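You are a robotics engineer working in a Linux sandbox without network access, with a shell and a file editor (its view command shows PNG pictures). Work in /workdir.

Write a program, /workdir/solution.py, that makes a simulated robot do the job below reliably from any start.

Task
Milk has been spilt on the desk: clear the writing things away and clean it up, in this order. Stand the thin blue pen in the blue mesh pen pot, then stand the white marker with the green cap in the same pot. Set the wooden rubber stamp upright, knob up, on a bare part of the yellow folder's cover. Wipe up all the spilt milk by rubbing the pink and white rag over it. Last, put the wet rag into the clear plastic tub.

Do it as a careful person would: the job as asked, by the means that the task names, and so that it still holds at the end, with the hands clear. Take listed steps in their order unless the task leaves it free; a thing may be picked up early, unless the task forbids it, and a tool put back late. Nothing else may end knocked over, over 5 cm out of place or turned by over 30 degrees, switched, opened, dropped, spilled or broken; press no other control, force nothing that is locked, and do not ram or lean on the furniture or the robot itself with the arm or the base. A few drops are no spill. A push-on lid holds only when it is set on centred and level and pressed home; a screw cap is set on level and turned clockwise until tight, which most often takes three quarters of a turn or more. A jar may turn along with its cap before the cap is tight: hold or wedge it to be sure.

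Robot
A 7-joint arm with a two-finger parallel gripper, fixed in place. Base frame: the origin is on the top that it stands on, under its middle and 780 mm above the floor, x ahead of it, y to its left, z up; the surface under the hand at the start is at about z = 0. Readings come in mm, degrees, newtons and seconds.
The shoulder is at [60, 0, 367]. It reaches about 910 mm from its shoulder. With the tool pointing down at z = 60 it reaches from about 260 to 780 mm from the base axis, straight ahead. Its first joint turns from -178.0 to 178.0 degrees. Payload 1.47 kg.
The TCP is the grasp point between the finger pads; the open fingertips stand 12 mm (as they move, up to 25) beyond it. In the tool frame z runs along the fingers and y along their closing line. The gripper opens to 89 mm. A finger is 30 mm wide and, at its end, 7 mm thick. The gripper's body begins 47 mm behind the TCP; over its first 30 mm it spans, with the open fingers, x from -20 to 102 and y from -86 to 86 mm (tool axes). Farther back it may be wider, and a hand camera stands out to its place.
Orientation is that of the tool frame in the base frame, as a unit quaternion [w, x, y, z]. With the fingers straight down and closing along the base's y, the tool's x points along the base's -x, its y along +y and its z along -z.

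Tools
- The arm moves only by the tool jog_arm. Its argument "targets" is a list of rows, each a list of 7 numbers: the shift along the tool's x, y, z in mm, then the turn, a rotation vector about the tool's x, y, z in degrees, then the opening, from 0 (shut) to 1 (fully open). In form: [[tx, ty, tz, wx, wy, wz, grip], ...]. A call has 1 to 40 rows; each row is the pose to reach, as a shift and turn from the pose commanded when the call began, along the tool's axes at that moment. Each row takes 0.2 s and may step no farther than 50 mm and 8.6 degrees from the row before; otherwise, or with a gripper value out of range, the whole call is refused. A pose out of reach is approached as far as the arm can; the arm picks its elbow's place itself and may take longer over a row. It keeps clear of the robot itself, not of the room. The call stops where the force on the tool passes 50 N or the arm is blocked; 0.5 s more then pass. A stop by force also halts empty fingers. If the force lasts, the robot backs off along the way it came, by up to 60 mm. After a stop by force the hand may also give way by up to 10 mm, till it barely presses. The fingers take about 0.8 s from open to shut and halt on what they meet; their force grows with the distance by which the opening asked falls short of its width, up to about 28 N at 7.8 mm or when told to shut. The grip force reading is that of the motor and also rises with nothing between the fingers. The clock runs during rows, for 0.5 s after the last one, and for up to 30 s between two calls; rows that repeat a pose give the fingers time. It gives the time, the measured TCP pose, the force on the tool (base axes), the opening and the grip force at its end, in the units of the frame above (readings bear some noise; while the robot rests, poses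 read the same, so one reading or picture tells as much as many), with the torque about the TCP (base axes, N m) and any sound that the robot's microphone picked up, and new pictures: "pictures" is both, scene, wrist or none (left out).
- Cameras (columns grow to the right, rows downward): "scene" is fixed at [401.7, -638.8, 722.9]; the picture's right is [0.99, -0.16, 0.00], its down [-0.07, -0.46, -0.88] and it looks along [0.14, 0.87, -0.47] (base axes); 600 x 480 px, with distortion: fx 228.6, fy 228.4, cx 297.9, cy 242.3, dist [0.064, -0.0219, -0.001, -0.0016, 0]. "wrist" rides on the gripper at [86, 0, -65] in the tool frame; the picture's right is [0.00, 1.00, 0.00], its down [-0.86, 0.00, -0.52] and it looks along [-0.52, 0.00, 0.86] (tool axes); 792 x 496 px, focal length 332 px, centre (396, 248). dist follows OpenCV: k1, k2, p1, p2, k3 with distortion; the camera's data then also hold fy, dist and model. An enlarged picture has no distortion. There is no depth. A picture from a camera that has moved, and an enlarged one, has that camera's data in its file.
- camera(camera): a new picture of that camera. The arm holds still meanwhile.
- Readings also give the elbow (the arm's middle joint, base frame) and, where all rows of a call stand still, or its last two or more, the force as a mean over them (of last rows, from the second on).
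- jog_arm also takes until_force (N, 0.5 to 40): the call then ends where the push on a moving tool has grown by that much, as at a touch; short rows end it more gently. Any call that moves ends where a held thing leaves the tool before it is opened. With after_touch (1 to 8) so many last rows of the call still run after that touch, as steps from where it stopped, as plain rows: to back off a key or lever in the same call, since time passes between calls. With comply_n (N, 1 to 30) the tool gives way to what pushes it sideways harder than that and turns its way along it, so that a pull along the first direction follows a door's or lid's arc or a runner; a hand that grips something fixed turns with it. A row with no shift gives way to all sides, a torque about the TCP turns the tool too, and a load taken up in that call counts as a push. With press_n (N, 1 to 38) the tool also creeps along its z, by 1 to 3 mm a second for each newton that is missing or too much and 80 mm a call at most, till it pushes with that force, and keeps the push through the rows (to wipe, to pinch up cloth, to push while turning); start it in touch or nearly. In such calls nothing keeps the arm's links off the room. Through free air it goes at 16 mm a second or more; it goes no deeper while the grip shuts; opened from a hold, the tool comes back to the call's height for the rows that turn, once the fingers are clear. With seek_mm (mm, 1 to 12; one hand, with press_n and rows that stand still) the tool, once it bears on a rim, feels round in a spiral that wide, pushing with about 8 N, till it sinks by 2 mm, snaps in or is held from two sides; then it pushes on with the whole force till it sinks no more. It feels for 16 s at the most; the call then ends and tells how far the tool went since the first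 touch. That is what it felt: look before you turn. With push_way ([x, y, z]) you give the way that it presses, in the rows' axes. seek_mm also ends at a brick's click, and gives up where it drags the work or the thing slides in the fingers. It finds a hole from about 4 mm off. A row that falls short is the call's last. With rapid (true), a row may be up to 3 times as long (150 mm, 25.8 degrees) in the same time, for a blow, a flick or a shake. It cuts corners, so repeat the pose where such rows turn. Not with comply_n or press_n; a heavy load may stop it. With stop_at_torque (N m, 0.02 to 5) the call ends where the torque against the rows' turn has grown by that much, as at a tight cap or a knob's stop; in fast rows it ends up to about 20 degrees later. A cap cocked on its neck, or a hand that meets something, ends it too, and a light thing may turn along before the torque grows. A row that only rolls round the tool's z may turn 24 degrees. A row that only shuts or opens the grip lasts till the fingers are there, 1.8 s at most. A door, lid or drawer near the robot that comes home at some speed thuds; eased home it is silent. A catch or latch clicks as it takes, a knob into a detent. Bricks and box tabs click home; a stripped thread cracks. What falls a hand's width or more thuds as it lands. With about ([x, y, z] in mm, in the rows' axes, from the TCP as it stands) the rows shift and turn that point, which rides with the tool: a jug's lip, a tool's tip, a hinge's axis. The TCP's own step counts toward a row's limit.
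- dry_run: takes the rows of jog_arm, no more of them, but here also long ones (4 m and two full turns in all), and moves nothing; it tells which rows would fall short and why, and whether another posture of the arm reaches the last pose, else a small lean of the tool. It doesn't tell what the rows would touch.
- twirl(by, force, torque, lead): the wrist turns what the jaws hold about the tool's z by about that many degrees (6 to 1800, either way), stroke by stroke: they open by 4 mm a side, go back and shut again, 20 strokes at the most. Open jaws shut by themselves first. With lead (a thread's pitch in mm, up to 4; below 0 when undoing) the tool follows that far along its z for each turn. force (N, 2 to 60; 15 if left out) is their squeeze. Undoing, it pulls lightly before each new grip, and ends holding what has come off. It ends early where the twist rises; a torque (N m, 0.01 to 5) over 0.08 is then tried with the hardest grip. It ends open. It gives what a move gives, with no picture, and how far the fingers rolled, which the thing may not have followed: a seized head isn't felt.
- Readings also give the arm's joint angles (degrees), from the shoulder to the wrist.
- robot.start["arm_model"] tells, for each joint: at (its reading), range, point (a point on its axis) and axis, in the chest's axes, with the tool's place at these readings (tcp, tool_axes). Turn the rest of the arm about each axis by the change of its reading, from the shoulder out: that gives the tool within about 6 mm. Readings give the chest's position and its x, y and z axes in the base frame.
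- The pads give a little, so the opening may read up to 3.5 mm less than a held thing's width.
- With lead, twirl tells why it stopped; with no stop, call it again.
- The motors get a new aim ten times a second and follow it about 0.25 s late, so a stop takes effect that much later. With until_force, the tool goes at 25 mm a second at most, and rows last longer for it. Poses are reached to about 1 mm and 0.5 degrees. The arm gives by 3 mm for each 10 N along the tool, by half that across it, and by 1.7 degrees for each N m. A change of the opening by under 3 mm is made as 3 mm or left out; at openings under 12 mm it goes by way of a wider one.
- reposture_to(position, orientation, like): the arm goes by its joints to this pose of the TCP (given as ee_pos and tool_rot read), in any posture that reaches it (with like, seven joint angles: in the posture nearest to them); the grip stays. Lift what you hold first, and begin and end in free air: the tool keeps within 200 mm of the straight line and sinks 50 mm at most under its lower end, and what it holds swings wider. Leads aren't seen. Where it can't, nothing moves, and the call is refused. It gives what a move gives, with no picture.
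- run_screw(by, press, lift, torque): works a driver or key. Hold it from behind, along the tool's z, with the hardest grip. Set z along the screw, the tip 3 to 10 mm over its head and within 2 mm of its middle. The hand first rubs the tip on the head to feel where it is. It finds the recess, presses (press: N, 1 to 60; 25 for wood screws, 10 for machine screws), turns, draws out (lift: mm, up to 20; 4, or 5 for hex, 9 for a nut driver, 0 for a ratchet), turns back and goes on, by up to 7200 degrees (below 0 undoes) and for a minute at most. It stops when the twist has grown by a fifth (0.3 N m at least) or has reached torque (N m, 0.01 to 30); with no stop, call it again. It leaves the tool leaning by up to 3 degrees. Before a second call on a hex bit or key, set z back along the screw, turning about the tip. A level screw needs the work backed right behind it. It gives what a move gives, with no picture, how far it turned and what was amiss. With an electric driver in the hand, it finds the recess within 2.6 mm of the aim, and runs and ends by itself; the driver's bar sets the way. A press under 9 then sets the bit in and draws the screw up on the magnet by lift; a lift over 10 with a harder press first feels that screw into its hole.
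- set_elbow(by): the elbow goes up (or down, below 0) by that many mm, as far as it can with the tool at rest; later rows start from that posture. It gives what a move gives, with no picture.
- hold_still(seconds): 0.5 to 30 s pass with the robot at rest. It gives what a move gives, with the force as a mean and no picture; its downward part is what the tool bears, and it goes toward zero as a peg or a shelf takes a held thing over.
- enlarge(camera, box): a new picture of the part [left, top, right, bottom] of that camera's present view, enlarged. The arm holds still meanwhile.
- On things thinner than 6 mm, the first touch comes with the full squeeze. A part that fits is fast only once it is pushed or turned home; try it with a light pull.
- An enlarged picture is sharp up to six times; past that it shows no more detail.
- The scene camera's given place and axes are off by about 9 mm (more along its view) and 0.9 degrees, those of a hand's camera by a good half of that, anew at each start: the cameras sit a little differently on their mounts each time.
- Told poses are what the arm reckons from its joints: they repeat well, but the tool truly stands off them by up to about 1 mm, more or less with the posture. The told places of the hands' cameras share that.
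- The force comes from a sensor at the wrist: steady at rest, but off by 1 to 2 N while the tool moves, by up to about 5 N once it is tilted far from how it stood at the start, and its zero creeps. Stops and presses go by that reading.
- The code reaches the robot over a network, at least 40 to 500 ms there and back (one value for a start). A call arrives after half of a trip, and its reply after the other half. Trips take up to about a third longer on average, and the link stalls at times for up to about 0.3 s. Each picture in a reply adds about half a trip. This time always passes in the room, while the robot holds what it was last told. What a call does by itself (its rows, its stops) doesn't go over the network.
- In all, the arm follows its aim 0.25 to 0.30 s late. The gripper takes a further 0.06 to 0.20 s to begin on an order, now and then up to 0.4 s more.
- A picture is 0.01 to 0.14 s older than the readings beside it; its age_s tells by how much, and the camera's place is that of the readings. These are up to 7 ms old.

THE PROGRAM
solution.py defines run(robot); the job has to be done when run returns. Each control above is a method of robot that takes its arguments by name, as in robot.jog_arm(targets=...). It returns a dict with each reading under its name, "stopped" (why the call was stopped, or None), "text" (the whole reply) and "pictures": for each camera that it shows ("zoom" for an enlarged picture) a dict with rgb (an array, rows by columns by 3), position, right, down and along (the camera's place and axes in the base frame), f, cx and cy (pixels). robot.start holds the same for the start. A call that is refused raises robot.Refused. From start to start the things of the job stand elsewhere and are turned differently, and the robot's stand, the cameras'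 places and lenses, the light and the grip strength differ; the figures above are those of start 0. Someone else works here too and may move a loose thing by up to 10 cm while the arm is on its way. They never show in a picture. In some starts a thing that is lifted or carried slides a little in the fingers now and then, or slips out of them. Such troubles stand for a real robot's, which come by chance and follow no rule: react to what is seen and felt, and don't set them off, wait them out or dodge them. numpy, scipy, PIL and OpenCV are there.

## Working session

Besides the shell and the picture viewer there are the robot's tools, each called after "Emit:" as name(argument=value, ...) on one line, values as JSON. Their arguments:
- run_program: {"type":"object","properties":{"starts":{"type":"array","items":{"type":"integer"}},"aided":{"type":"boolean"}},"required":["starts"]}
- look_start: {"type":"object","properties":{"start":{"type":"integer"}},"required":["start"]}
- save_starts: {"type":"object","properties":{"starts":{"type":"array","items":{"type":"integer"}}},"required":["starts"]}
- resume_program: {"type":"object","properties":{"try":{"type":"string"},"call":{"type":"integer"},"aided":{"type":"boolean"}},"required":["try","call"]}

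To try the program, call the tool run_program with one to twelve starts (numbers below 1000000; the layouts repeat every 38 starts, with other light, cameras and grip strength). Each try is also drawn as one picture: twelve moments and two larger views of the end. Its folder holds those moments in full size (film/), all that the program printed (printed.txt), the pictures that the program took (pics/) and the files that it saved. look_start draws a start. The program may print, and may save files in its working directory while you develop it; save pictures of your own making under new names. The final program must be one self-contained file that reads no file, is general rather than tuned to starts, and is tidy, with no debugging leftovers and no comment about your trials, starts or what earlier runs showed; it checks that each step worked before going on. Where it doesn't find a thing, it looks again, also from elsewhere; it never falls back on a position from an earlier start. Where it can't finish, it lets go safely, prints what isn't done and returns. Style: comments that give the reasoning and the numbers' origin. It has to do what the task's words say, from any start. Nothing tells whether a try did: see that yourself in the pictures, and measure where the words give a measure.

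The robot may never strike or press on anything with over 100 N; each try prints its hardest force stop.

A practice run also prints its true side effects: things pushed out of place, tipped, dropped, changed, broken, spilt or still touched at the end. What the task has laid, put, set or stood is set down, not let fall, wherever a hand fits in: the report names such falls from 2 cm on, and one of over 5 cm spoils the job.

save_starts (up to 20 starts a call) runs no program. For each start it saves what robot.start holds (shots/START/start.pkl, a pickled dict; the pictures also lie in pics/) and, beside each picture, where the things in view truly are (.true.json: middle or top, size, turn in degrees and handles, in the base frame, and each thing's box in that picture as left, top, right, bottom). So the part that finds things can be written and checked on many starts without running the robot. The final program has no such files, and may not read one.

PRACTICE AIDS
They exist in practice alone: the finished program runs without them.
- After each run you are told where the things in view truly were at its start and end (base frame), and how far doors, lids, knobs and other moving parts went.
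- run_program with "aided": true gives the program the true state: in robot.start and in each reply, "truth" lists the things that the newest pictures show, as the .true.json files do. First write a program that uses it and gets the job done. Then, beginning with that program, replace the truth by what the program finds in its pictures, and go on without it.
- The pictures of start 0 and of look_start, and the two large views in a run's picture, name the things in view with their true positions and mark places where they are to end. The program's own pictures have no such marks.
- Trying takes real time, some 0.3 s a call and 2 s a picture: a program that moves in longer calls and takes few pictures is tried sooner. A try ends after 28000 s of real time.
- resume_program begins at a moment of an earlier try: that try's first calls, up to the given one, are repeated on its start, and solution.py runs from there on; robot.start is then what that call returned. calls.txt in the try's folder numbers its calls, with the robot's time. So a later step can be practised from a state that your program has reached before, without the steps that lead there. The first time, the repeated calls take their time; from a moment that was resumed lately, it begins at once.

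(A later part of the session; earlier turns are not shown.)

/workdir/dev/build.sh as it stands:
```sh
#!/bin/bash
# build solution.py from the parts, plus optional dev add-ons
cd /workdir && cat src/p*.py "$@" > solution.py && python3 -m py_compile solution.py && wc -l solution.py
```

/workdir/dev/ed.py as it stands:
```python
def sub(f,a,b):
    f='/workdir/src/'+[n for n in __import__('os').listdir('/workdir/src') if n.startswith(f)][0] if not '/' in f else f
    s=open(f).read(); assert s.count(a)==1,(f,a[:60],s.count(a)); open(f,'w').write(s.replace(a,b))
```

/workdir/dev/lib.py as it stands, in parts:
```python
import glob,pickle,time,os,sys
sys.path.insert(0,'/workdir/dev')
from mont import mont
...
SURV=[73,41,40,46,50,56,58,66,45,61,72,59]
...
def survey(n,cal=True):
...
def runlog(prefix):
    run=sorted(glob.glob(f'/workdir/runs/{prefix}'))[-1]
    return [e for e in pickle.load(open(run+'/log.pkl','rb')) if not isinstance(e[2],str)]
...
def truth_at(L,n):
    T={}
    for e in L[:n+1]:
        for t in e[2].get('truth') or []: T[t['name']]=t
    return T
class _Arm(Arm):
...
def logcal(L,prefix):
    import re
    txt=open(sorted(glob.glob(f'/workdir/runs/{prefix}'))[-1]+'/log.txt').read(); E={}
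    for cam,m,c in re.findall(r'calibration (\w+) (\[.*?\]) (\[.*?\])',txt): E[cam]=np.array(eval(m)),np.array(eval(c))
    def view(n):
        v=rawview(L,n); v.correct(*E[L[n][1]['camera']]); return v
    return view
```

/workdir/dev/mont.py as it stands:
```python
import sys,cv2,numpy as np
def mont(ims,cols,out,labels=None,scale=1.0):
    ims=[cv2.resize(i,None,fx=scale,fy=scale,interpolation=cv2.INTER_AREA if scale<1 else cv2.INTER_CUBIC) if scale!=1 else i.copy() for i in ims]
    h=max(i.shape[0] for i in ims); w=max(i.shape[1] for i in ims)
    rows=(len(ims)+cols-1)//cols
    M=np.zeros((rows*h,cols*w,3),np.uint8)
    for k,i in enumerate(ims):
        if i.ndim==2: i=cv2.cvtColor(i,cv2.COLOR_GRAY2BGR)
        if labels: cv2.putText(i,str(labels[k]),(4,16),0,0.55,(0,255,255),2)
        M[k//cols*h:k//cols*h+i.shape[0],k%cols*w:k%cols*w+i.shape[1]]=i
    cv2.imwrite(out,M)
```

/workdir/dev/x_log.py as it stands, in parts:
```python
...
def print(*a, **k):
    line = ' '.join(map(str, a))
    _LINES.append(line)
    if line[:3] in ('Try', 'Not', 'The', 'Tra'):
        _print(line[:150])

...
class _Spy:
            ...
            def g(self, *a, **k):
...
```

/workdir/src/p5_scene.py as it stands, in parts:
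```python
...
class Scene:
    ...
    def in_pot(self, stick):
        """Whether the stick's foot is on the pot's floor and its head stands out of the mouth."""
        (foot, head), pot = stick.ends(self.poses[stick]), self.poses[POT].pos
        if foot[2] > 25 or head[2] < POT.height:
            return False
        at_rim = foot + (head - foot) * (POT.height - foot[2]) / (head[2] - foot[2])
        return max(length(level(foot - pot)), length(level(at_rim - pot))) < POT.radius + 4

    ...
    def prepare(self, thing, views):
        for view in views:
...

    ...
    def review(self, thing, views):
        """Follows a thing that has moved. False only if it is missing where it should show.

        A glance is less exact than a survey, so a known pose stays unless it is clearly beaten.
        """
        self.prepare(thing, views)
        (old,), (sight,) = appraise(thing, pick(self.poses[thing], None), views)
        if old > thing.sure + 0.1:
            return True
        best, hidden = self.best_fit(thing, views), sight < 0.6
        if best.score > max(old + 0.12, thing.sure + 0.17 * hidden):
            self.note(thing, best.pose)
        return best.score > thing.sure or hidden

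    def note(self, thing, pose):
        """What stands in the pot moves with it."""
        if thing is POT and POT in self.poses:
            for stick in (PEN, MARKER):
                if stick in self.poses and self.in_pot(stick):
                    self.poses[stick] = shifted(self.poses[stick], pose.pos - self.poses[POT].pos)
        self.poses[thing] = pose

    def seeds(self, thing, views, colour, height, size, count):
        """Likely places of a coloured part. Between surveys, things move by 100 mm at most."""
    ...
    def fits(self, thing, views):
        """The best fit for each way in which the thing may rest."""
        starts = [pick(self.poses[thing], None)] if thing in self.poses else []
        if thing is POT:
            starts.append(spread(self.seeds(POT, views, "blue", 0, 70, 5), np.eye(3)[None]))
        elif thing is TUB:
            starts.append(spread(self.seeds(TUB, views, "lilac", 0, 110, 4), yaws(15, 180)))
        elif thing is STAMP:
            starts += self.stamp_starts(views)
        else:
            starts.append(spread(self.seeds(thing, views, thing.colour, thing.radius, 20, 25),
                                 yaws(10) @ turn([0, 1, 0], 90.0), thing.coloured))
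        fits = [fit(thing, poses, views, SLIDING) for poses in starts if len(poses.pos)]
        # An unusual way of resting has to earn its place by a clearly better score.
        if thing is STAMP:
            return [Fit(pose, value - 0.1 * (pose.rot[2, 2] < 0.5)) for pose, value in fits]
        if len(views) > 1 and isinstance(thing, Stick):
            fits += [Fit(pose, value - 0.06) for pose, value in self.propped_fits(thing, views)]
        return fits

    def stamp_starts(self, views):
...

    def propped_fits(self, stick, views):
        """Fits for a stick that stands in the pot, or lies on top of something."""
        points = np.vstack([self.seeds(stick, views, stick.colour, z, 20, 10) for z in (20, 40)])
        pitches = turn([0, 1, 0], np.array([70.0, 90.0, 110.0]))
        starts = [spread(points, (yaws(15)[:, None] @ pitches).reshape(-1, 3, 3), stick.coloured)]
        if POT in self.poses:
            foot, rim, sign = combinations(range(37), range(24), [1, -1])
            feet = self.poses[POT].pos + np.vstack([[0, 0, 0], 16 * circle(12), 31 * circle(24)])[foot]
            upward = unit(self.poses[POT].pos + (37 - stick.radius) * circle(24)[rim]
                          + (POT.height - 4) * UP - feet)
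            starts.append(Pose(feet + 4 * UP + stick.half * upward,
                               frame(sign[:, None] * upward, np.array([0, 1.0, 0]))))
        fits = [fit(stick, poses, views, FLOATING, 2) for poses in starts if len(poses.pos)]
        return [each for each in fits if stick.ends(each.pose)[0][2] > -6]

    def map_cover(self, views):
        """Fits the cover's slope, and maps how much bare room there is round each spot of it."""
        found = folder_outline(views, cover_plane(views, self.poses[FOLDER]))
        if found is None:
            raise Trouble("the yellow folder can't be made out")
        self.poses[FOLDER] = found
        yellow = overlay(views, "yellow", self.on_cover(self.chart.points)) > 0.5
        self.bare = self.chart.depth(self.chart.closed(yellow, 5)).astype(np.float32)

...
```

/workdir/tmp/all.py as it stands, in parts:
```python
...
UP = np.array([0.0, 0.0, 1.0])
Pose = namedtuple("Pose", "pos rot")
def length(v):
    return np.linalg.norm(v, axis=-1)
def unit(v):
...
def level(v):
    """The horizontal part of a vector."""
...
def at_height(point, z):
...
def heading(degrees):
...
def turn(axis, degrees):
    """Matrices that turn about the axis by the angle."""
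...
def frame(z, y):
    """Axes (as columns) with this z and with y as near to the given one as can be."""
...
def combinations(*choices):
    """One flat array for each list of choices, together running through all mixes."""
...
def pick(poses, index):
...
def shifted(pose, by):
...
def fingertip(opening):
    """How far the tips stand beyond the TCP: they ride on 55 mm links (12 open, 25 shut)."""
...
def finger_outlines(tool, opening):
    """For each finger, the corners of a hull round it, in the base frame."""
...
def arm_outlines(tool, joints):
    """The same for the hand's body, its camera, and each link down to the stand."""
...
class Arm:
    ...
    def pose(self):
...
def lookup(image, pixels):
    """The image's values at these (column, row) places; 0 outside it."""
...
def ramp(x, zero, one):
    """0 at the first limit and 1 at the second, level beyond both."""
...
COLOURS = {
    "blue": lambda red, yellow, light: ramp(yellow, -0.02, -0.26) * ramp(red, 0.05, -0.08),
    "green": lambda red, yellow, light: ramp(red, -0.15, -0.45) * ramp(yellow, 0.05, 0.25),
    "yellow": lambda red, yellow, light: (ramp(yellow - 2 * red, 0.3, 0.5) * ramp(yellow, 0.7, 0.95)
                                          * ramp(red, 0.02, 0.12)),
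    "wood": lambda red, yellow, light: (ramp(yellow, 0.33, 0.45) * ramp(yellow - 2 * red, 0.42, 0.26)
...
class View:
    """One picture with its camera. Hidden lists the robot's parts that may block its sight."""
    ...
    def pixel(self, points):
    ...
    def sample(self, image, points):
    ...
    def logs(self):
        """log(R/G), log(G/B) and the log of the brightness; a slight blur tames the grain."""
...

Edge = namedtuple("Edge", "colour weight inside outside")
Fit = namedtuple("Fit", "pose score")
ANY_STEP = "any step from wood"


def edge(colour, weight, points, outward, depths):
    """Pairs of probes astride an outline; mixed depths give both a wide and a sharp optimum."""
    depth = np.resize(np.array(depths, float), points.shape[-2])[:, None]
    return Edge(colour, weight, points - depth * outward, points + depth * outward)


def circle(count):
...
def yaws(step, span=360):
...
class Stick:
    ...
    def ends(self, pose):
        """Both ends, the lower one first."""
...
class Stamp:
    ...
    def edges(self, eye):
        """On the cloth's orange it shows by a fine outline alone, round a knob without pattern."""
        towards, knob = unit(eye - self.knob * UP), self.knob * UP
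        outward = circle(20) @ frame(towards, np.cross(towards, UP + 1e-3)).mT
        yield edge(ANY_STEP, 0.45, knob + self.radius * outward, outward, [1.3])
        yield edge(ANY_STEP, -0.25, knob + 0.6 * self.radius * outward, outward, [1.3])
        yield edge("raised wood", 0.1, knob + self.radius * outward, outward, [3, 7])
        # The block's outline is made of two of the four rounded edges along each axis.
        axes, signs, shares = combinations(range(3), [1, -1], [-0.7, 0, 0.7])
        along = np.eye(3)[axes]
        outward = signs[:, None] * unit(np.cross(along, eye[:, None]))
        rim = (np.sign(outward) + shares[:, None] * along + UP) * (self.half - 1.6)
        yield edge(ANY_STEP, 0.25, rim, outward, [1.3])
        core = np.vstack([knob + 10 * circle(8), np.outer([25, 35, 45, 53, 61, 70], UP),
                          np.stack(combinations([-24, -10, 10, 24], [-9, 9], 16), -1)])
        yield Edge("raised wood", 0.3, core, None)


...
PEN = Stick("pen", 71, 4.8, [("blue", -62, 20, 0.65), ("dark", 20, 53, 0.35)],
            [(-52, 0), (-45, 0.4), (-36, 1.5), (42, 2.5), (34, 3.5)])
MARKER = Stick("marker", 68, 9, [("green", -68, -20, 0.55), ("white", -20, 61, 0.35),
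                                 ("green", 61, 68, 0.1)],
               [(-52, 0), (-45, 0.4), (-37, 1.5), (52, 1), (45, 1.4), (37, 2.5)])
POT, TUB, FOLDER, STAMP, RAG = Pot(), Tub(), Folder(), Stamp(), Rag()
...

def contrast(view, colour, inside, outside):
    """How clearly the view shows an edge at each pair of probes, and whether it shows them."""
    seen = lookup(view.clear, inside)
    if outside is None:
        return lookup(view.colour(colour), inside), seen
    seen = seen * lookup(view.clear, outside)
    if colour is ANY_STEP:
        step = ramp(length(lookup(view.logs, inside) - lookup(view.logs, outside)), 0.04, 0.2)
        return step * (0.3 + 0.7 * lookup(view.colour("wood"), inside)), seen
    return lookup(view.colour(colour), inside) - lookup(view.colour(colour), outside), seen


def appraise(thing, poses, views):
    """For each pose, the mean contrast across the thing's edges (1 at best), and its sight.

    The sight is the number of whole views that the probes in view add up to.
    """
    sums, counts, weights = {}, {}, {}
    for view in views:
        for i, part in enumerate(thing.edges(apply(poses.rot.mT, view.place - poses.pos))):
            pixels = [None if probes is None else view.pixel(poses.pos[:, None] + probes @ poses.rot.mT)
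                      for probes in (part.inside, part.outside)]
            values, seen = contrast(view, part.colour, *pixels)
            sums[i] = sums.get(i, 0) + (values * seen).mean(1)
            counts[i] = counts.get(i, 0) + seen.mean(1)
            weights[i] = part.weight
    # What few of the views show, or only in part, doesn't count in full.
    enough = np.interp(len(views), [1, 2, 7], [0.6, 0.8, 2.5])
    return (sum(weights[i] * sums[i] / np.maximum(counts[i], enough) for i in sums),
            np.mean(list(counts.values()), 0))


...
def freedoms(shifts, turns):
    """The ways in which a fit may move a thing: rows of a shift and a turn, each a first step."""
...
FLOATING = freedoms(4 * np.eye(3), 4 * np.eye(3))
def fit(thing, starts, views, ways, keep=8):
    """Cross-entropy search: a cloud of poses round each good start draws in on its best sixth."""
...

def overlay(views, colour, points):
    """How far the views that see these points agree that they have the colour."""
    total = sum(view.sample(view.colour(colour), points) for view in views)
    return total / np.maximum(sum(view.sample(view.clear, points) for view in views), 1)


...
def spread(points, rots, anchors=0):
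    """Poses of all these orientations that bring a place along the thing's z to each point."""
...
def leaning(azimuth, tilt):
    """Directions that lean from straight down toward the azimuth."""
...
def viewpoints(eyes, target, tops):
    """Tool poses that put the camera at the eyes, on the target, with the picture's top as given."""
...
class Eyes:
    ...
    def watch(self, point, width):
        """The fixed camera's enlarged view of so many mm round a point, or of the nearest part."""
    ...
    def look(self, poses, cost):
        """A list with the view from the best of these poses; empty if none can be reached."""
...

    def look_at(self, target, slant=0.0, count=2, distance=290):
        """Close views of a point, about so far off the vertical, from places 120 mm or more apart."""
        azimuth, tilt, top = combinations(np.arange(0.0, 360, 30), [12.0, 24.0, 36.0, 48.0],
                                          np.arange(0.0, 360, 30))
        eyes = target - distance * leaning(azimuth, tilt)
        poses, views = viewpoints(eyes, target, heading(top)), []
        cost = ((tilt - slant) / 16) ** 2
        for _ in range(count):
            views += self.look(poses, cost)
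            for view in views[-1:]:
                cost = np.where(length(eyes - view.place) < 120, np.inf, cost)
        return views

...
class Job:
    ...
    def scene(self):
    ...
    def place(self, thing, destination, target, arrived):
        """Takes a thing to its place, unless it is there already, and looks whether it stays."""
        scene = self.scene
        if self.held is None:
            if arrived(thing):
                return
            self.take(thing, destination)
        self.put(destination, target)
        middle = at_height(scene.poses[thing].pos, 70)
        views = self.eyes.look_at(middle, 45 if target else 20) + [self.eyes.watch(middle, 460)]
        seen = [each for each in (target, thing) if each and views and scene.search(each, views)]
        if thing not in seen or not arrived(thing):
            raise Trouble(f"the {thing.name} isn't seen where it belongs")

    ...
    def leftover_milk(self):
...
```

View /workdir/tmp/a.png

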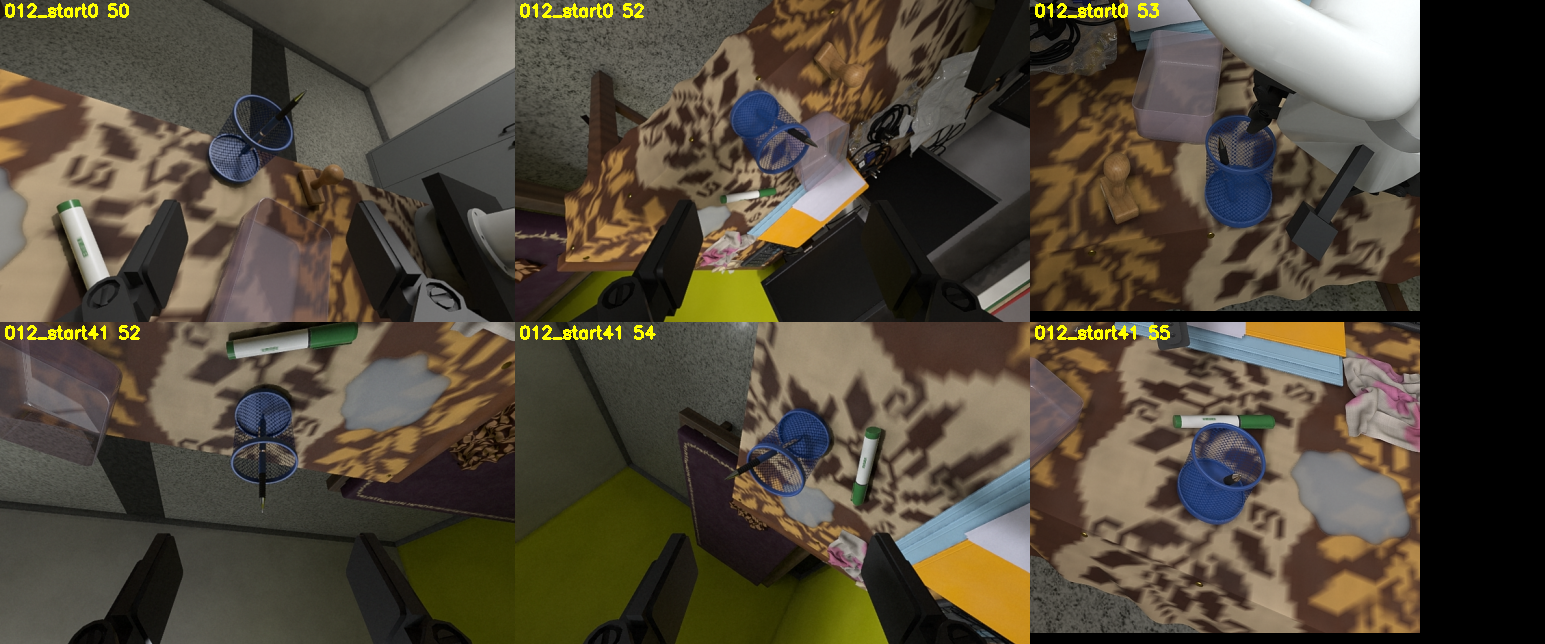

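```bash
cd /workdir && python3 - <<'E'
import sys; sys.path.insert(0,'/workdir/dev')
from ed import sub
sub('p4','''Edge = namedtuple("Edge", "colour weight inside outside")
Fit = namedtuple("Fit", "pose score")
ANY_STEP = "any step from wood"


def edge(colour, weight, points, outward, depths):
    """Pairs of probes astride an outline; mixed depths give both a wide and a sharp optimum."""
    depth = np.resize(np.array(depths, float), points.shape[-2])[:, None]
    return Edge(colour, weight, points - depth * outward, points + depth * outward)
''','''# A faint edge may have its own colour on both sides; there any step in the picture counts.
Edge = namedtuple("Edge", "colour weight inside outside faint", defaults=[False])
Fit = namedtuple("Fit", "pose score")


def edge(colour, weight, points, outward, depths, faint=False):
    """Pairs of probes astride an outline; mixed depths give both a wide and a sharp optimum."""
    depth = np.resize(np.array(depths, float), points.shape[-2])[:, None]
    return Edge(colour, weight, points - depth * outward, points + depth * outward, faint)
''')
sub('p4','''        yield edge(ANY_STEP, 0.45, knob + self.radius * outward, outward, [1.3])
        yield edge(ANY_STEP, -0.25, knob + 0.6 * self.radius * outward, outward, [1.3])
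''','''        yield edge("wood", 0.45, knob + self.radius * outward, outward, [1.3], faint=True)
        yield edge("wood", -0.25, knob + 0.6 * self.radius * outward, outward, [1.3], faint=True)
''')
sub('p4','''        yield edge(ANY_STEP, 0.25, rim, outward, [1.3])
''','''        yield edge("wood", 0.25, rim, outward, [1.3], faint=True)
''')
sub('p4','''def contrast(view, colour, inside, outside):
    """How clearly the view shows an edge at each pair of probes, and whether it shows them."""
    seen = lookup(view.clear, inside)
    if outside is None:
        return lookup(view.colour(colour), inside), seen
    seen = seen * lookup(view.clear, outside)
    if colour is ANY_STEP:
        step = ramp(length(lookup(view.logs, inside) - lookup(view.logs, outside)), 0.04, 0.2)
        return step * (0.3 + 0.7 * lookup(view.colour("wood"), inside)), seen
    return lookup(view.colour(colour), inside) - lookup(view.colour(colour), outside), seen
''','''def contrast(view, part, inside, outside):
    """How clearly the view shows an edge at each pair of probes, and whether it shows them."""
    colour, seen = lookup(view.colour(part.colour), inside), lookup(view.clear, inside)
    if outside is None:
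        return colour, seen
    seen = seen * lookup(view.clear, outside)
    if part.faint:
        step = ramp(length(lookup(view.logs, inside) - lookup(view.logs, outside)), 0.04, 0.2)
        return step * (0.3 + 0.7 * colour), seen
    return colour - lookup(view.colour(part.colour), outside), seen
''')
sub('p4','contrast(view, part.colour, *pixels)','contrast(view, part, *pixels)')
E
cat > tmp/t3.py <<'E'
import sys; sys.path.insert(0,'dev')
from lib import *
import lib
COLOURS['shade']=lambda r,y,l: -l
def pot_poses(stick,pot):
    foot, rim, sign = combinations(range(37), range(48), [1, -1])
    feet = pot + np.vstack([[0, 0, 0], 16 * circle(12), 30 * circle(24)])[foot]
    upward = unit(pot + (37 - stick.radius) * circle(48)[rim] + (POT.height - 4) * UP - feet)
    return Pose(feet + 3 * UP + stick.half * upward, frame(sign[:, None] * upward, np.array([0, 1.0, 0])))
def ridge(stick,poses,views,mode):
    zs=np.arange(-60,54,4.); tot=0;cnt=0
    for v in views:
        mid=poses.pos[:,None]+zs[:,None]*poses.rot[:,None,:,2]
        side=unit(np.cross(poses.rot[:,2 if 0 else slice(None),2][:,None],v.place-mid))
        light=v.logs[...,2]
        c=np.max([v.sample(light,mid+s*side) for s in (-2.5,0,2.5)],0) if mode&1 else np.mean([v.sample(light,mid+s*side) for s in (-2.5,0,2.5)],0)
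        o=[np.mean([v.sample(light,mid+k*s*side) for s in (7,9)],0) for k in (1,-1)]
        seen=v.sample(v.clear,mid)
        val=ramp(np.minimum(*o)-c,0.0,0.3)
        col=np.where(zs<20,v.sample(v.colour('blue'),mid),v.sample(v.colour('dark'),mid))
        if mode&2: val=val*(0.3+0.7*col)
        w=np.where(zs<20,1,2.)
        tot=tot+(val*seen*w).sum(1)/w.sum(); cnt=cnt+(seen*w).sum(1)/w.sum()
    return tot/np.maximum(cnt,.8)
cases=[('012_start0',[50,52,53]),('012_start41',[52,54,55]),('011_start0',[48,50])]
for run in ('012_start0','012_start41','012_start39','012_start43'):
    L=runlog(run); cams=[i for i,e in enumerate(L) if e[0]=='camera' and e[1]['camera']=='wrist']
    cases.append((run,cams[1:7])); cases.append((run,cams[3:5])); cases.append((run,cams[-6:]))
for run,ns in cases:
    L=runlog(run); view=logcal(L,run); V=[view(n) for n in ns]; T=truth_at(L,ns[-1]); pot=level(T['pen pot']['centre'])
    P=pot_poses(PEN,pot); line=f"{run} {len(V)} z{T['pen']['centre'][2]:.0f} "
    for mode in (0,2,3):
        s=ridge(PEN,P,V,mode); i=s.argmax(); line+=f" | {s[i]:.2f} e{length(P.pos[i]-T['pen']['centre']):.0f} {np.sign(P.rot[i,2,2]):.0f}"
    print(line)
E
python3 tmp/t3.py
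```

```text
012_start0 3 z73  | 0.57 e13 1 | 0.44 e13 1 | 0.34 e7 1
012_start41 3 z71  | 0.69 e3 1 | 0.54 e2 1 | 0.42 e2 1
011_start0 2 z74  | 0.80 e8 -1 | 0.56 e5 1 | 0.40 e5 1
012_start0 6 z5  | 0.46 e248 1 | 0.28 e248 1 | 0.10 e244 1
012_start0 2 z5  | 0.38 e217 1 | 0.26 e219 -1 | 0.10 e248 1
012_start0 6 z73  | 0.67 e2 1 | 0.39 e2 1 | 0.28 e7 1
012_start41 6 z5  | 0.42 e191 1 | 0.27 e188 1 | 0.18 e191 1
012_start41 2 z5  | 0.38 e191 1 | 0.24 e188 1 | 0.19 e191 1
012_start41 6 z71  | 0.86 e3 1 | 0.62 e2 1 | 0.41 e7 1
012_start39 6 z5  | 0.29 e326 1 | 0.20 e326 -1 | 0.10 e304 1
012_start39 2 z5  | 0.44 e326 1 | 0.32 e326 -1 | 0.12 e326 -1
012_start39 6 z63  | 0.82 e5 -1 | 0.56 e5 -1 | 0.41 e5 -1
012_start43 6 z5  | 0.31 e190 1 | 0.20 e197 -1 | 0.10 e168 1
012_start43 2 z5  | 0.43 e197 1 | 0.31 e197 -1 | 0.14 e200 -1
012_start43 6 z74  | 0.55 e9 -1 | 0.38 e9 1 | 0.23 e17 -1
```

```bash
cd /workdir && cat > tmp/t3.py <<'E'
import sys; sys.path.insert(0,'dev')
from lib import *
import lib
def pot_poses(stick,pot):
    foot, rim, sign = combinations(range(37), range(48), [1, -1])
    feet = pot + np.vstack([[0, 0, 0], 16 * circle(12), 30 * circle(24)])[foot]
    upward = unit(pot + (37 - stick.radius) * circle(48)[rim] + (POT.height - 4) * UP - feet)
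    return Pose(feet + 3 * UP + stick.half * upward, frame(sign[:, None] * upward, np.array([0, 1.0, 0])))
def ridge(stick,poses,views,mode):
    zs=np.arange(-60,62,4.); per=[]
    for v in views:
        mid=poses.pos[:,None]+zs[:,None]*poses.rot[:,None,:,2]
        side=unit(np.cross(poses.rot[:,:,2][:,None],v.place-mid))
        lg=v.logs
        mix=lg[...,2]+(mode&1)*0.7*(lg[...,0]+lg[...,1])
        mix=np.ascontiguousarray(mix)
        wd=np.where(zs>53,.4,1)[:,None]
        c=np.max([v.sample(mix,mid+s*side*wd) for s in (-2.3,0,2.3)],0)
        o=[np.mean([v.sample(mix,mid+k*s*side) for s in (7,8.5,10)],0) for k in (1,-1)]
        seen=v.sample(v.clear,mid)
        val=ramp(np.minimum(*o)-c,0.0,0.3)
        warm=v.sample(v.colour('cloth'),mid)
        val=val*(1-warm)
        w=ramp(mid[...,2],20,70) if mode&2 else np.ones(mid.shape[:2])
        per.append(((val*seen*w).sum(1)/w.sum(1),(seen*w).sum(1)/w.sum(1)))
    a,b=np.array(per).transpose(1,0,2)
    if mode&4: return (np.sqrt(a*b).sum(0)/np.maximum(b.sum(0),1.5))**2
    return a.sum(0)/np.maximum(b.sum(0),1.5)
cases=[('012_start0',[50,52,53]),('012_start41',[52,54,55]),('011_start0',[48,50])]
for run in ('012_start0','012_start41','012_start39','012_start43'):
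    L=runlog(run); cams=[i for i,e in enumerate(L) if e[0]=='camera' and e[1]['camera']=='wrist']
    cases.append((run,cams[1:7])); cases.append((run,cams[3:6])); cases.append((run,cams[-6:]))
for run,ns in cases:
    L=runlog(run); view=logcal(L,run); V=[view(n) for n in ns]; T=truth_at(L,ns[-1]); pot=level(T['pen pot']['centre'])
    P=pot_poses(PEN,pot); line=f"{run} {len(V)} z{T['pen']['centre'][2]:2.0f} "
    for mode in (0,1,2,3,7):
        lib.score=lambda t,p,v:ridge(t,p,v,mode)
        f=fit(PEN,P,V,freedoms(np.eye(3)*[2,2,.5],2*np.eye(3)[:2]),4); line+=f" | {f.score:.2f} e{min(99,length(f.pose.pos-T['pen']['centre'])):2.0f} {np.sign(f.pose.rot[2,2]):2.0f}"
    print(line)
E
python3 tmp/t3.py
```

```text
012_start0 3 z73  | 0.53 e20  1 | 0.60 e19  1 | 0.58 e14  1 | 0.69 e19  1 | 0.65 e19  1
012_start41 3 z71  | 0.59 e 7 -1 | 0.56 e 4 -1 | 0.70 e12  1 | 0.63 e 6  1 | 0.62 e 6  1
011_start0 2 z74  | 0.87 e 7 -1 | 0.79 e 7 -1 | 0.87 e12  1 | 0.76 e 7  1 | 0.75 e 7 -1
012_start0 6 z 5  | 0.34 e99 -1 | 0.21 e99 -1 | 0.37 e99 -1 | 0.40 e99  1 | 0.18 e99  1
012_start0 3 z 5  | 0.36 e99 -1 | 0.21 e99 -1 | 0.53 e99  1 | 0.49 e99  1 | 0.19 e99  1
012_start0 6 z73  | 0.60 e 1 -1 | 0.55 e 8 -1 | 0.60 e 2  1 | 0.56 e 7  1 | 0.38 e 4  1
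012_start41 6 z 5  | 0.46 e99 -1 | 0.33 e99 -1 | 0.66 e99 -1 | 0.47 e99  1 | 0.33 e99 -1
012_start41 3 z 5  | 0.41 e99 -1 | 0.62 e99 -1 | 0.52 e99 -1 | 0.58 e99  1 | 0.58 e99  1
012_start41 6 z71  | 0.90 e 5 -1 | 0.79 e 4  1 | 0.95 e 7 -1 | 0.82 e 6  1 | 0.84 e 8 -1
012_start39 6 z 5  | 0.44 e99  1 | 0.25 e99  1 | 0.51 e99  1 | 0.27 e99  1 | 0.20 e99  1
012_start39 3 z 5  | 0.55 e99  1 | 0.36 e99 -1 | 0.58 e99  1 | 0.35 e99  1 | 0.32 e99 -1
012_start39 6 z63  | 0.71 e 2  1 | 0.65 e 1  1 | 0.67 e 5  1 | 0.63 e 4  1 | 0.59 e 3  1
012_start43 6 z 5  | 0.20 e99 -1 | 0.26 e99 -1 | 0.22 e99  1 | 0.28 e99  1 | 0.25 e99  1
012_start43 3 z 5  | 0.25 e99  1 | 0.31 e99  1 | 0.46 e99  1 | 0.34 e99  1 | 0.33 e99  1
012_start43 6 z74  | 0.53 e 8 -1 | 0.37 e 3 -1 | 0.44 e 8 -1 | 0.35 e 3  1 | 0.39 e15  1
```

```bash
cd /workdir && cat > tmp/t4.py <<'E'
import sys; sys.path.insert(0,'dev')
from lib import *
import re
ims=[];names=[]
for run in ('012_start43','012_start39','012_start0','012_start41'):
    L=runlog(run); view=logcal(L,run)
    txt=open(f'runs/{run}/log.txt').read()
    cams=[i for i,e in enumerate(L) if e[0] in('camera','enlarge') and e[1]['camera']=='wrist']
    T=truth_at(L,len(L)); pot=np.array(T['pen pot']['centre'])+20*UP
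    k=0
    for n in cams[::-1]:
        v=view(n); c=v.pixel(pot); d=length(v.place-pot); h=int(95*v.focal/d)
        if v.sample(v.clear,pot[None])[0]<1 or k>=8: continue
        im=cv2.getRectSubPix(v.rgb,(2*h,2*h),tuple(map(float,c))); ims.append(cv2.resize(im,(190,190),interpolation=cv2.INTER_CUBIC)[...,::-1]); names.append(f'{run[-2:]} {n}'); k+=1
mont(ims,8,'/workdir/tmp/a.png',names)
E
python3 tmp/t4.py
```

```text
(no output)
```

View /workdir/tmp/a.png

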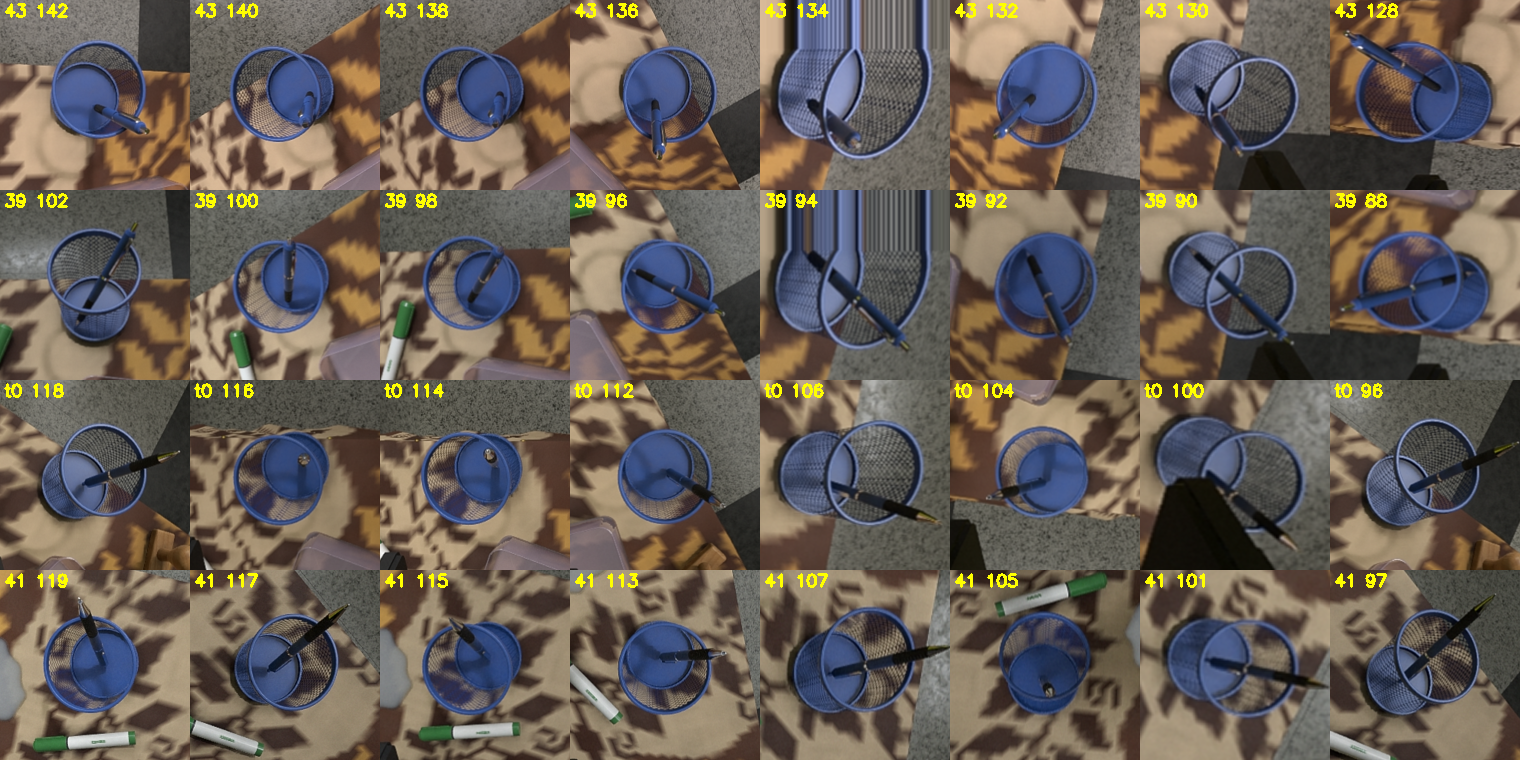

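```bash
cd /workdir && cat > tmp/t3.py <<'E'
import sys; sys.path.insert(0,'dev')
from lib import *
import lib
def pot_poses(stick,pot):
    foot, rim, sign = combinations(range(61), range(60), [1, -1])
    feet = pot + np.vstack([[0, 0, 0], 8*circle(6),16 * circle(12), 24*circle(18), 32 * circle(24)])[foot]
    upward = unit(pot + (37 - stick.radius) * circle(60)[rim] + (POT.height - 2) * UP - feet)
    return Pose(feet + 3 * UP + stick.half * upward, frame(sign[:, None] * upward, np.array([0, 1.0, 0])))
zs=np.arange(-58,54,5.)
def per_view(poses,v):
    mid=poses.pos[:,None]+zs[:,None]*poses.rot[:,None,:,2]
    side=np.cross(poses.rot[:,:,2][:,None],unit(v.place-mid)); w=length(side); side=unit(side)
    light=np.ascontiguousarray(v.logs[...,2]); S=lambda m,s:v.sample(m,mid+s*side)
    col=lambda s:np.where(zs<20,S(v.colour('blue'),s),S(v.colour('dark'),s))
    c=(S(light,-2.3)+S(light,2.3))/2; ci=(col(-2.3)+col(2.3))/2
    dk=[ramp(S(light,k*7.5)-c,0,.25) for k in (1,-1)]; cc=[ci-col(k*7.5) for k in (1,-1)]
    seen=S(v.clear,0)*ramp(w,.1,.45)
    vals=[ci*np.minimum(*dk), np.minimum(*[np.maximum(ci*d,c_) for d,c_ in zip(dk,cc)]), (0.3+.7*ci)*np.minimum(*dk), sum(np.maximum(ci*d,c_) for d,c_ in zip(dk,cc))/2]
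    return np.array([(x*seen).mean(1) for x in vals]),seen.mean(1)
rng=np.random.default_rng(0); res={0:[],1:[]}
def test(V,pot,pen,present,name):
    P=pot_poses(PEN,pot); PV=[per_view(P,v) for v in V]; out=[]
    for _ in range(12):
        ix=rng.choice(len(V),3,replace=False)
        if min(length(V[a].place-V[b].place) for a,b in itertools.combinations(ix,2))<80: continue
        s=sum(PV[i][0] for i in ix)/np.maximum(sum(PV[i][1] for i in ix),1.3)
        out.append(np.r_[s.max(1),length(P.pos[s.argmax(1)]-pen)])
    out=np.array(out); print(name,present,'min',out.min(0)[:4],'max',out.max(0)[:4], 'err',np.round(out.max(0)[4:]) if present else '')
for run in ('012_start0','012_start41','012_start39','012_start43'):
    L=runlog(run); cams=[i for i,e in enumerate(L) if e[0]=='camera' and e[1]['camera']=='wrist']; view=logcal(L,run)
    for ns,present in ((cams[1:7],0),(cams[-12:],1)):
        T=truth_at(L,ns[-1]); pot=level(T['pen pot']['centre'])
        V=[v for v in map(view,ns) if v.sample(v.clear,np.array([pot,pot+110*UP])).min()>.99]
        if len(V)>=3: test(V,pot,T['pen']['centre'],present,run)
for n in SURV:
    T,V=survey(n); pot=level(T['pen pot']['centre']); V=[v for v in V[1:] if v.sample(v.clear,np.array([pot,pot+110*UP])).min()>.99]
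    if len(V)>=3: test(V,pot,T['pen']['centre'],0,n)
E
python3 tmp/t3.py
```

```text
012_start0 1 min [0.48 0.51 0.59 0.55] max [0.61 0.62 0.7  0.65] err [5. 6. 5. 6.]
012_start41 0 min [0.25 0.26 0.29 0.35] max [0.25 0.26 0.29 0.35] err 
012_start41 1 min [0.59 0.6  0.68 0.62] max [0.68 0.69 0.75 0.7 ] err [3. 3. 3. 3.]
012_start39 0 min [0.19 0.23 0.2  0.31] max [0.21 0.27 0.23 0.38] err 
012_start39 1 min [0.43 0.54 0.52 0.55] max [0.55 0.6  0.63 0.65] err [4. 4. 4. 4.]
012_start43 0 min [0.19 0.22 0.21 0.32] max [0.24 0.3  0.25 0.37] err 
012_start43 1 min [0.33 0.49 0.37 0.55] max [0.35 0.65 0.4  0.71] err [4. 3. 4. 3.]
73 0 min [0.17 0.24 0.18 0.33] max [0.22 0.31 0.24 0.4 ] err 
40 0 min [0.17 0.23 0.19 0.29] max [0.27 0.35 0.28 0.4 ] err 
46 0 min [0.22 0.25 0.25 0.33] max [0.22 0.25 0.25 0.33] err 
56 0 min [0.15 0.25 0.17 0.31] max [0.2  0.34 0.22 0.43] err 
58 0 min [0.19 0.19 0.22 0.31] max [0.23 0.25 0.28 0.36] err 
66 0 min [0.13 0.17 0.15 0.25] max [0.18 0.25 0.23 0.35] err 
45 0 min [0.19 0.21 0.22 0.28] max [0.19 0.21 0.22 0.28] err 
61 0 min [0.18 0.2  0.25 0.3 ] max [0.18 0.2  0.25 0.3 ] err 
72 0 min [0.18 0.24 0.22 0.3 ] max [0.18 0.24 0.22 0.3 ] err 
59 0 min [0.15 0.2  0.15 0.27] max [0.2  0.3  0.22 0.38] err 
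```

```bash
cd /workdir && python3 - <<'E'
import sys; sys.path.insert(0,'/workdir/dev')
from ed import sub
sub('p4','''def overlay(views, colour, points):''','''def fit_in_pot(stick, pot, views):
    """The likeliest of all the ways in which a stick can stand in the pot.

    The pen's blue is lost against the pot's, so a stroke of its colour also counts where it is
    darker than both its sides. A view counts as far as it shows the stick from the side.
    """
    disc = (35 - stick.radius) * np.vstack([k / 4 * circle(max(6 * k, 1)) for k in range(5)])
    mouth = np.vstack([disc[:37], (37 - stick.radius) * circle(60)]) + (POT.height - 2) * UP
    foot, top, sign = combinations(range(len(disc)), range(len(mouth)), [1, -1])
    upward = unit(mouth[top] - disc[foot])
    poses = Pose(pot.pos + disc[foot] + 3 * UP + stick.half * upward,
                 frame(sign[:, None] * upward, np.array([0, 1.0, 0])))
    axes, total, sight = poses.rot[:, None, :, 2], 0, 0
    for view, (colour, begin, end, _) in itertools.product(views, stick.bands):
        middle = poses.pos[:, None] + np.arange(begin + 4, end, 8.0)[:, None] * axes
        side, pixels = np.cross(axes, unit(view.place - middle)), view.pixel(middle)
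        across = view.pixel(middle + stick.radius * unit(side)) - pixels
        maps = np.dstack([view.colour(colour), view.logs[..., 2]])
        left, right, *inner = (lookup(maps, pixels + k * across) for k in (-1.55, 1.55, -0.5, 0.5))
        share, light = np.moveaxis(np.mean(inner, 0), -1, 0)
        steps = [np.maximum(share - beside[..., 0], share * ramp(beside[..., 1] - light, 0, 0.25))
                 for beside in (left, right)]
        seen = lookup(view.clear, pixels) * ramp(length(side), 0.1, 0.45)
        total, sight = total + (np.minimum(*steps) * seen).sum(1), sight + seen.sum(1)
    # An empty pot scores up to 0.35 and a stick in it from 0.5 on; 0.12 puts that on the usual scale.
    scores = 0.12 + total / np.maximum(sight, 20)
    return Fit(pick(poses, scores.argmax()), scores.max())


def overlay(views, colour, points):''')
sub('p5','''        if len(views) > 1 and isinstance(thing, Stick):
            fits += [Fit(pose, value - 0.06) for pose, value in self.propped_fits(thing, views)]
        return fits
''','''        if isinstance(thing, Stick) and not any(each.score > 0.7 for each in fits):
            if len(views) > 1:
                fits += [Fit(pose, value - 0.06) for pose, value in self.propped_fits(thing, views)]
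            if len(views) > 2 and POT in self.poses:
                fits.append(fit_in_pot(thing, self.poses[POT], views))
        return fits
''')
s=open('/workdir/src/p5_scene.py').read()
a=s.index('    def propped_fits'); b=s.index('    def map_cover')
s=s[:a]+'''    def propped_fits(self, stick, views):
        """A fit for a stick that lies on top of something, if there is one."""
        points = np.vstack([self.seeds(stick, views, stick.colour, z, 20, 10) for z in (20, 40)])
        pitches = turn([0, 1, 0], np.array([70.0, 90.0, 110.0]))
        starts = spread(points, (yaws(15)[:, None] @ pitches).reshape(-1, 3, 3), stick.coloured)
        fits = [fit(stick, starts, views, FLOATING, 2)] if len(points) else []
        return [each for each in fits if stick.ends(each.pose)[0][2] > -6]

'''+s[b:]
open('/workdir/src/p5_scene.py','w').write(s)
sub('p5','''        self.prepare(thing, views)
        (old,)''','''        if isinstance(thing, Stick) and self.in_pot(thing):
            return True
        self.prepare(thing, views)
        (old,)''')
sub('p5','''        (foot, head), pot = stick.ends(self.poses[stick]), self.poses[POT].pos
        if foot[2] > 25 or head[2] < POT.height:
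            return False
''','''        if stick not in self.poses or POT not in self.poses:
            return False
        (foot, head), pot = stick.ends(self.poses[stick]), self.poses[POT].pos
        if foot[2] > 25 or head[2] < POT.height:
            return False
''')
sub('p5','''        if thing is POT and POT in self.poses:
            for stick in (PEN, MARKER):
                if stick in self.poses and self.in_pot(stick):
                    self.poses[stick] = shifted(self.poses[stick], pose.pos - self.poses[POT].pos)
''','''        if thing is POT:
            for stick in filter(self.in_pot, (PEN, MARKER)):
                self.poses[stick] = shifted(self.poses[stick], pose.pos - self.poses[POT].pos)
''')
sub('p7','''    def look_at(self, target, slant=0.0, count=2, distance=290):
        """Close views of a point, about so far off the vertical, from places 120 mm or more apart."""
        azimuth, tilt, top = combinations(np.arange(0.0, 360, 30), [12.0, 24.0, 36.0, 48.0],
                                          np.arange(0.0, 360, 30))
        eyes = target - distance * leaning(azimuth, tilt)
        poses, views = viewpoints(eyes, target, heading(top)), []
        cost = ((tilt - slant) / 16) ** 2
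''','''    def look_at(self, target, count=3, distance=290):
        """Steep, close views of a point, from places at least 120 mm apart."""
        azimuth, tilt, top = combinations(np.arange(0.0, 360, 30), [10.0, 22.0, 34.0],
                                          np.arange(0.0, 360, 30))
        eyes = target - distance * leaning(azimuth, tilt)
        poses, cost, views = viewpoints(eyes, target, heading(top)), ((tilt - 20) / 16) ** 2, []
''')
sub('p8','''        middle = at_height(scene.poses[thing].pos, 70)
        views = self.eyes.look_at(middle, 45 if target else 20) + [self.eyes.watch(middle, 460)]
''','''        views = self.eyes.look_at(at_height(scene.poses[thing].pos, 60))
''')
E
cat > tmp/t3.py <<'E'
import sys; sys.path.insert(0,'dev')
from lib import *
rng=np.random.default_rng(0)
def test(V,pot,pen,present,name):
    out=[]
    for _ in range(5):
        ix=rng.choice(len(V),3,replace=False)
        if min(length(V[a].place-V[b].place) for a,b in itertools.combinations(ix,2))<80: continue
        t0=time.time(); f=fit_in_pot(PEN,Pose(pot,np.eye(3)),[V[i] for i in ix]); t=time.time()-t0; g=fit_in_pot(MARKER,Pose(pot,np.eye(3)),[V[i] for i in ix])
        out.append([f.score,min(99,length(f.pose.pos-pen)),g.score,t])
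    if out: print(name,present,'min',np.min(out,0),'max',np.max(out,0))
for run in ('012_start0','012_start41','012_start39','012_start43'):
    L=runlog(run); cams=[i for i,e in enumerate(L) if e[0]=='camera' and e[1]['camera']=='wrist']; view=logcal(L,run)
    for ns,present in ((cams[1:7],0),(cams[-12:],1)):
        T=truth_at(L,ns[-1]); pot=level(T['pen pot']['centre'])
        V=[v for v in map(view,ns) if v.sample(v.clear,np.array([pot,pot+110*UP])).min()>.99]
        if len(V)>=3: test(V,pot,T['pen']['centre'],present,run)
for n in SURV[::2]:
    T,V=survey(n); pot=level(T['pen pot']['centre']); V=[v for v in V[1:] if v.sample(v.clear,np.array([pot,pot+110*UP])).min()>.99]
    if len(V)>=3: test(V,pot,T['pen']['centre'],0,n)
E
python3 tmp/t3.py; dev/build.sh dev/x_log.py
```

```text
012_start0 1 min [0.67 2.53 0.32 0.11] max [0.78 8.32 0.34 0.25]
012_start41 0 min [ 0.36 99.    0.32  0.13] max [ 0.36 99.    0.32  0.22]
012_start41 1 min [0.76 2.99 0.31 0.25] max [0.76 2.99 0.31 0.25]
012_start39 0 min [ 0.32 99.    0.21  0.16] max [ 0.41 99.    0.33  0.2 ]
012_start39 1 min [0.72 2.71 0.26 0.21] max [0.76 6.19 0.42 0.31]
012_start43 0 min [ 0.36 99.    0.28  0.11] max [ 0.41 99.    0.37  0.24]
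012_start43 1 min [0.6  1.83 0.29 0.16] max [0.68 2.72 0.39 0.23]
73 0 min [ 0.31 99.    0.26  0.13] max [ 0.48 99.    0.35  0.25]
40 0 min [ 0.32 99.    0.22  0.12] max [ 0.45 99.    0.27  0.23]
58 0 min [ 0.31 99.    0.29  0.13] max [ 0.36 99.    0.32  0.21]
45 0 min [ 0.33 99.    0.26  0.1 ] max [ 0.33 99.    0.26  0.24]
72 0 min [ 0.32 99.    0.25  0.11] max [ 0.32 99.    0.25  0.23]
2085 solution.py
```

```bash
cd /workdir && python3 - <<'E'
import sys; sys.path.insert(0,'/workdir/dev')
from ed import sub
sub('p7','''    def snap(self):
        view = View(self.robot.camera(camera="wrist")["pictures"]["wrist"],
                    finger_outlines(self.arm.pose, self.arm.width))
''','''    def in_the_way(self):
        """Hulls round the fingers, and round the rag if it hangs from them."""
        tool = self.arm.pose
        hulls = finger_outlines(tool, self.arm.width)
        if self.arm.limp:
            hulls.append(tool.pos + fingertip(0) * tool.rot[:, 2] + RAG.hull)
        return hulls

    def snap(self):
        view = View(self.robot.camera(camera="wrist")["pictures"]["wrist"], self.in_the_way())
''')
sub('p7','''                    finger_outlines(arm.pose, arm.width) + arm_outlines(arm.pose, arm.joints))
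''','''                    self.in_the_way() + arm_outlines(arm.pose, arm.joints))
''')
sub('p7','''    def find_folder(self):''','''    def look_past_rag(self, target):
        """Views of a point from both cameras; the hand leans so that the rag hangs out of the way."""
        azimuth, tilt = combinations(np.arange(0.0, 360, 15), [36.0, 44.0])
        eyes = target - 410 * leaning(azimuth, tilt)
        return self.look(viewpoints(eyes, target, heading(azimuth)), np.zeros(len(eyes))) \\
            + [self.watch(target, 400)]

    def find_folder(self):''')
sub('p4','''    spheres = np.array([(0, 0, -80, 45), (0, 0, -125, 45.0)])
''','''    spheres = np.array([(0, 0, -80, 45), (0, 0, -125, 45.0)])
    hull = np.vstack([radius * circle(8) + z * UP for radius, z in ((22, 8), (60, -70), (60, -155))])
''')
sub('p8','''    def leftover_milk(self):
        pass
''','''    def leftover_milk(self):
        self.eyes.look_past_rag(self.scene.chart.points[self.scene.milk].mean(0))
''')
E
dev/build.sh dev/x_log.py
```

```text
2100 solution.py
```

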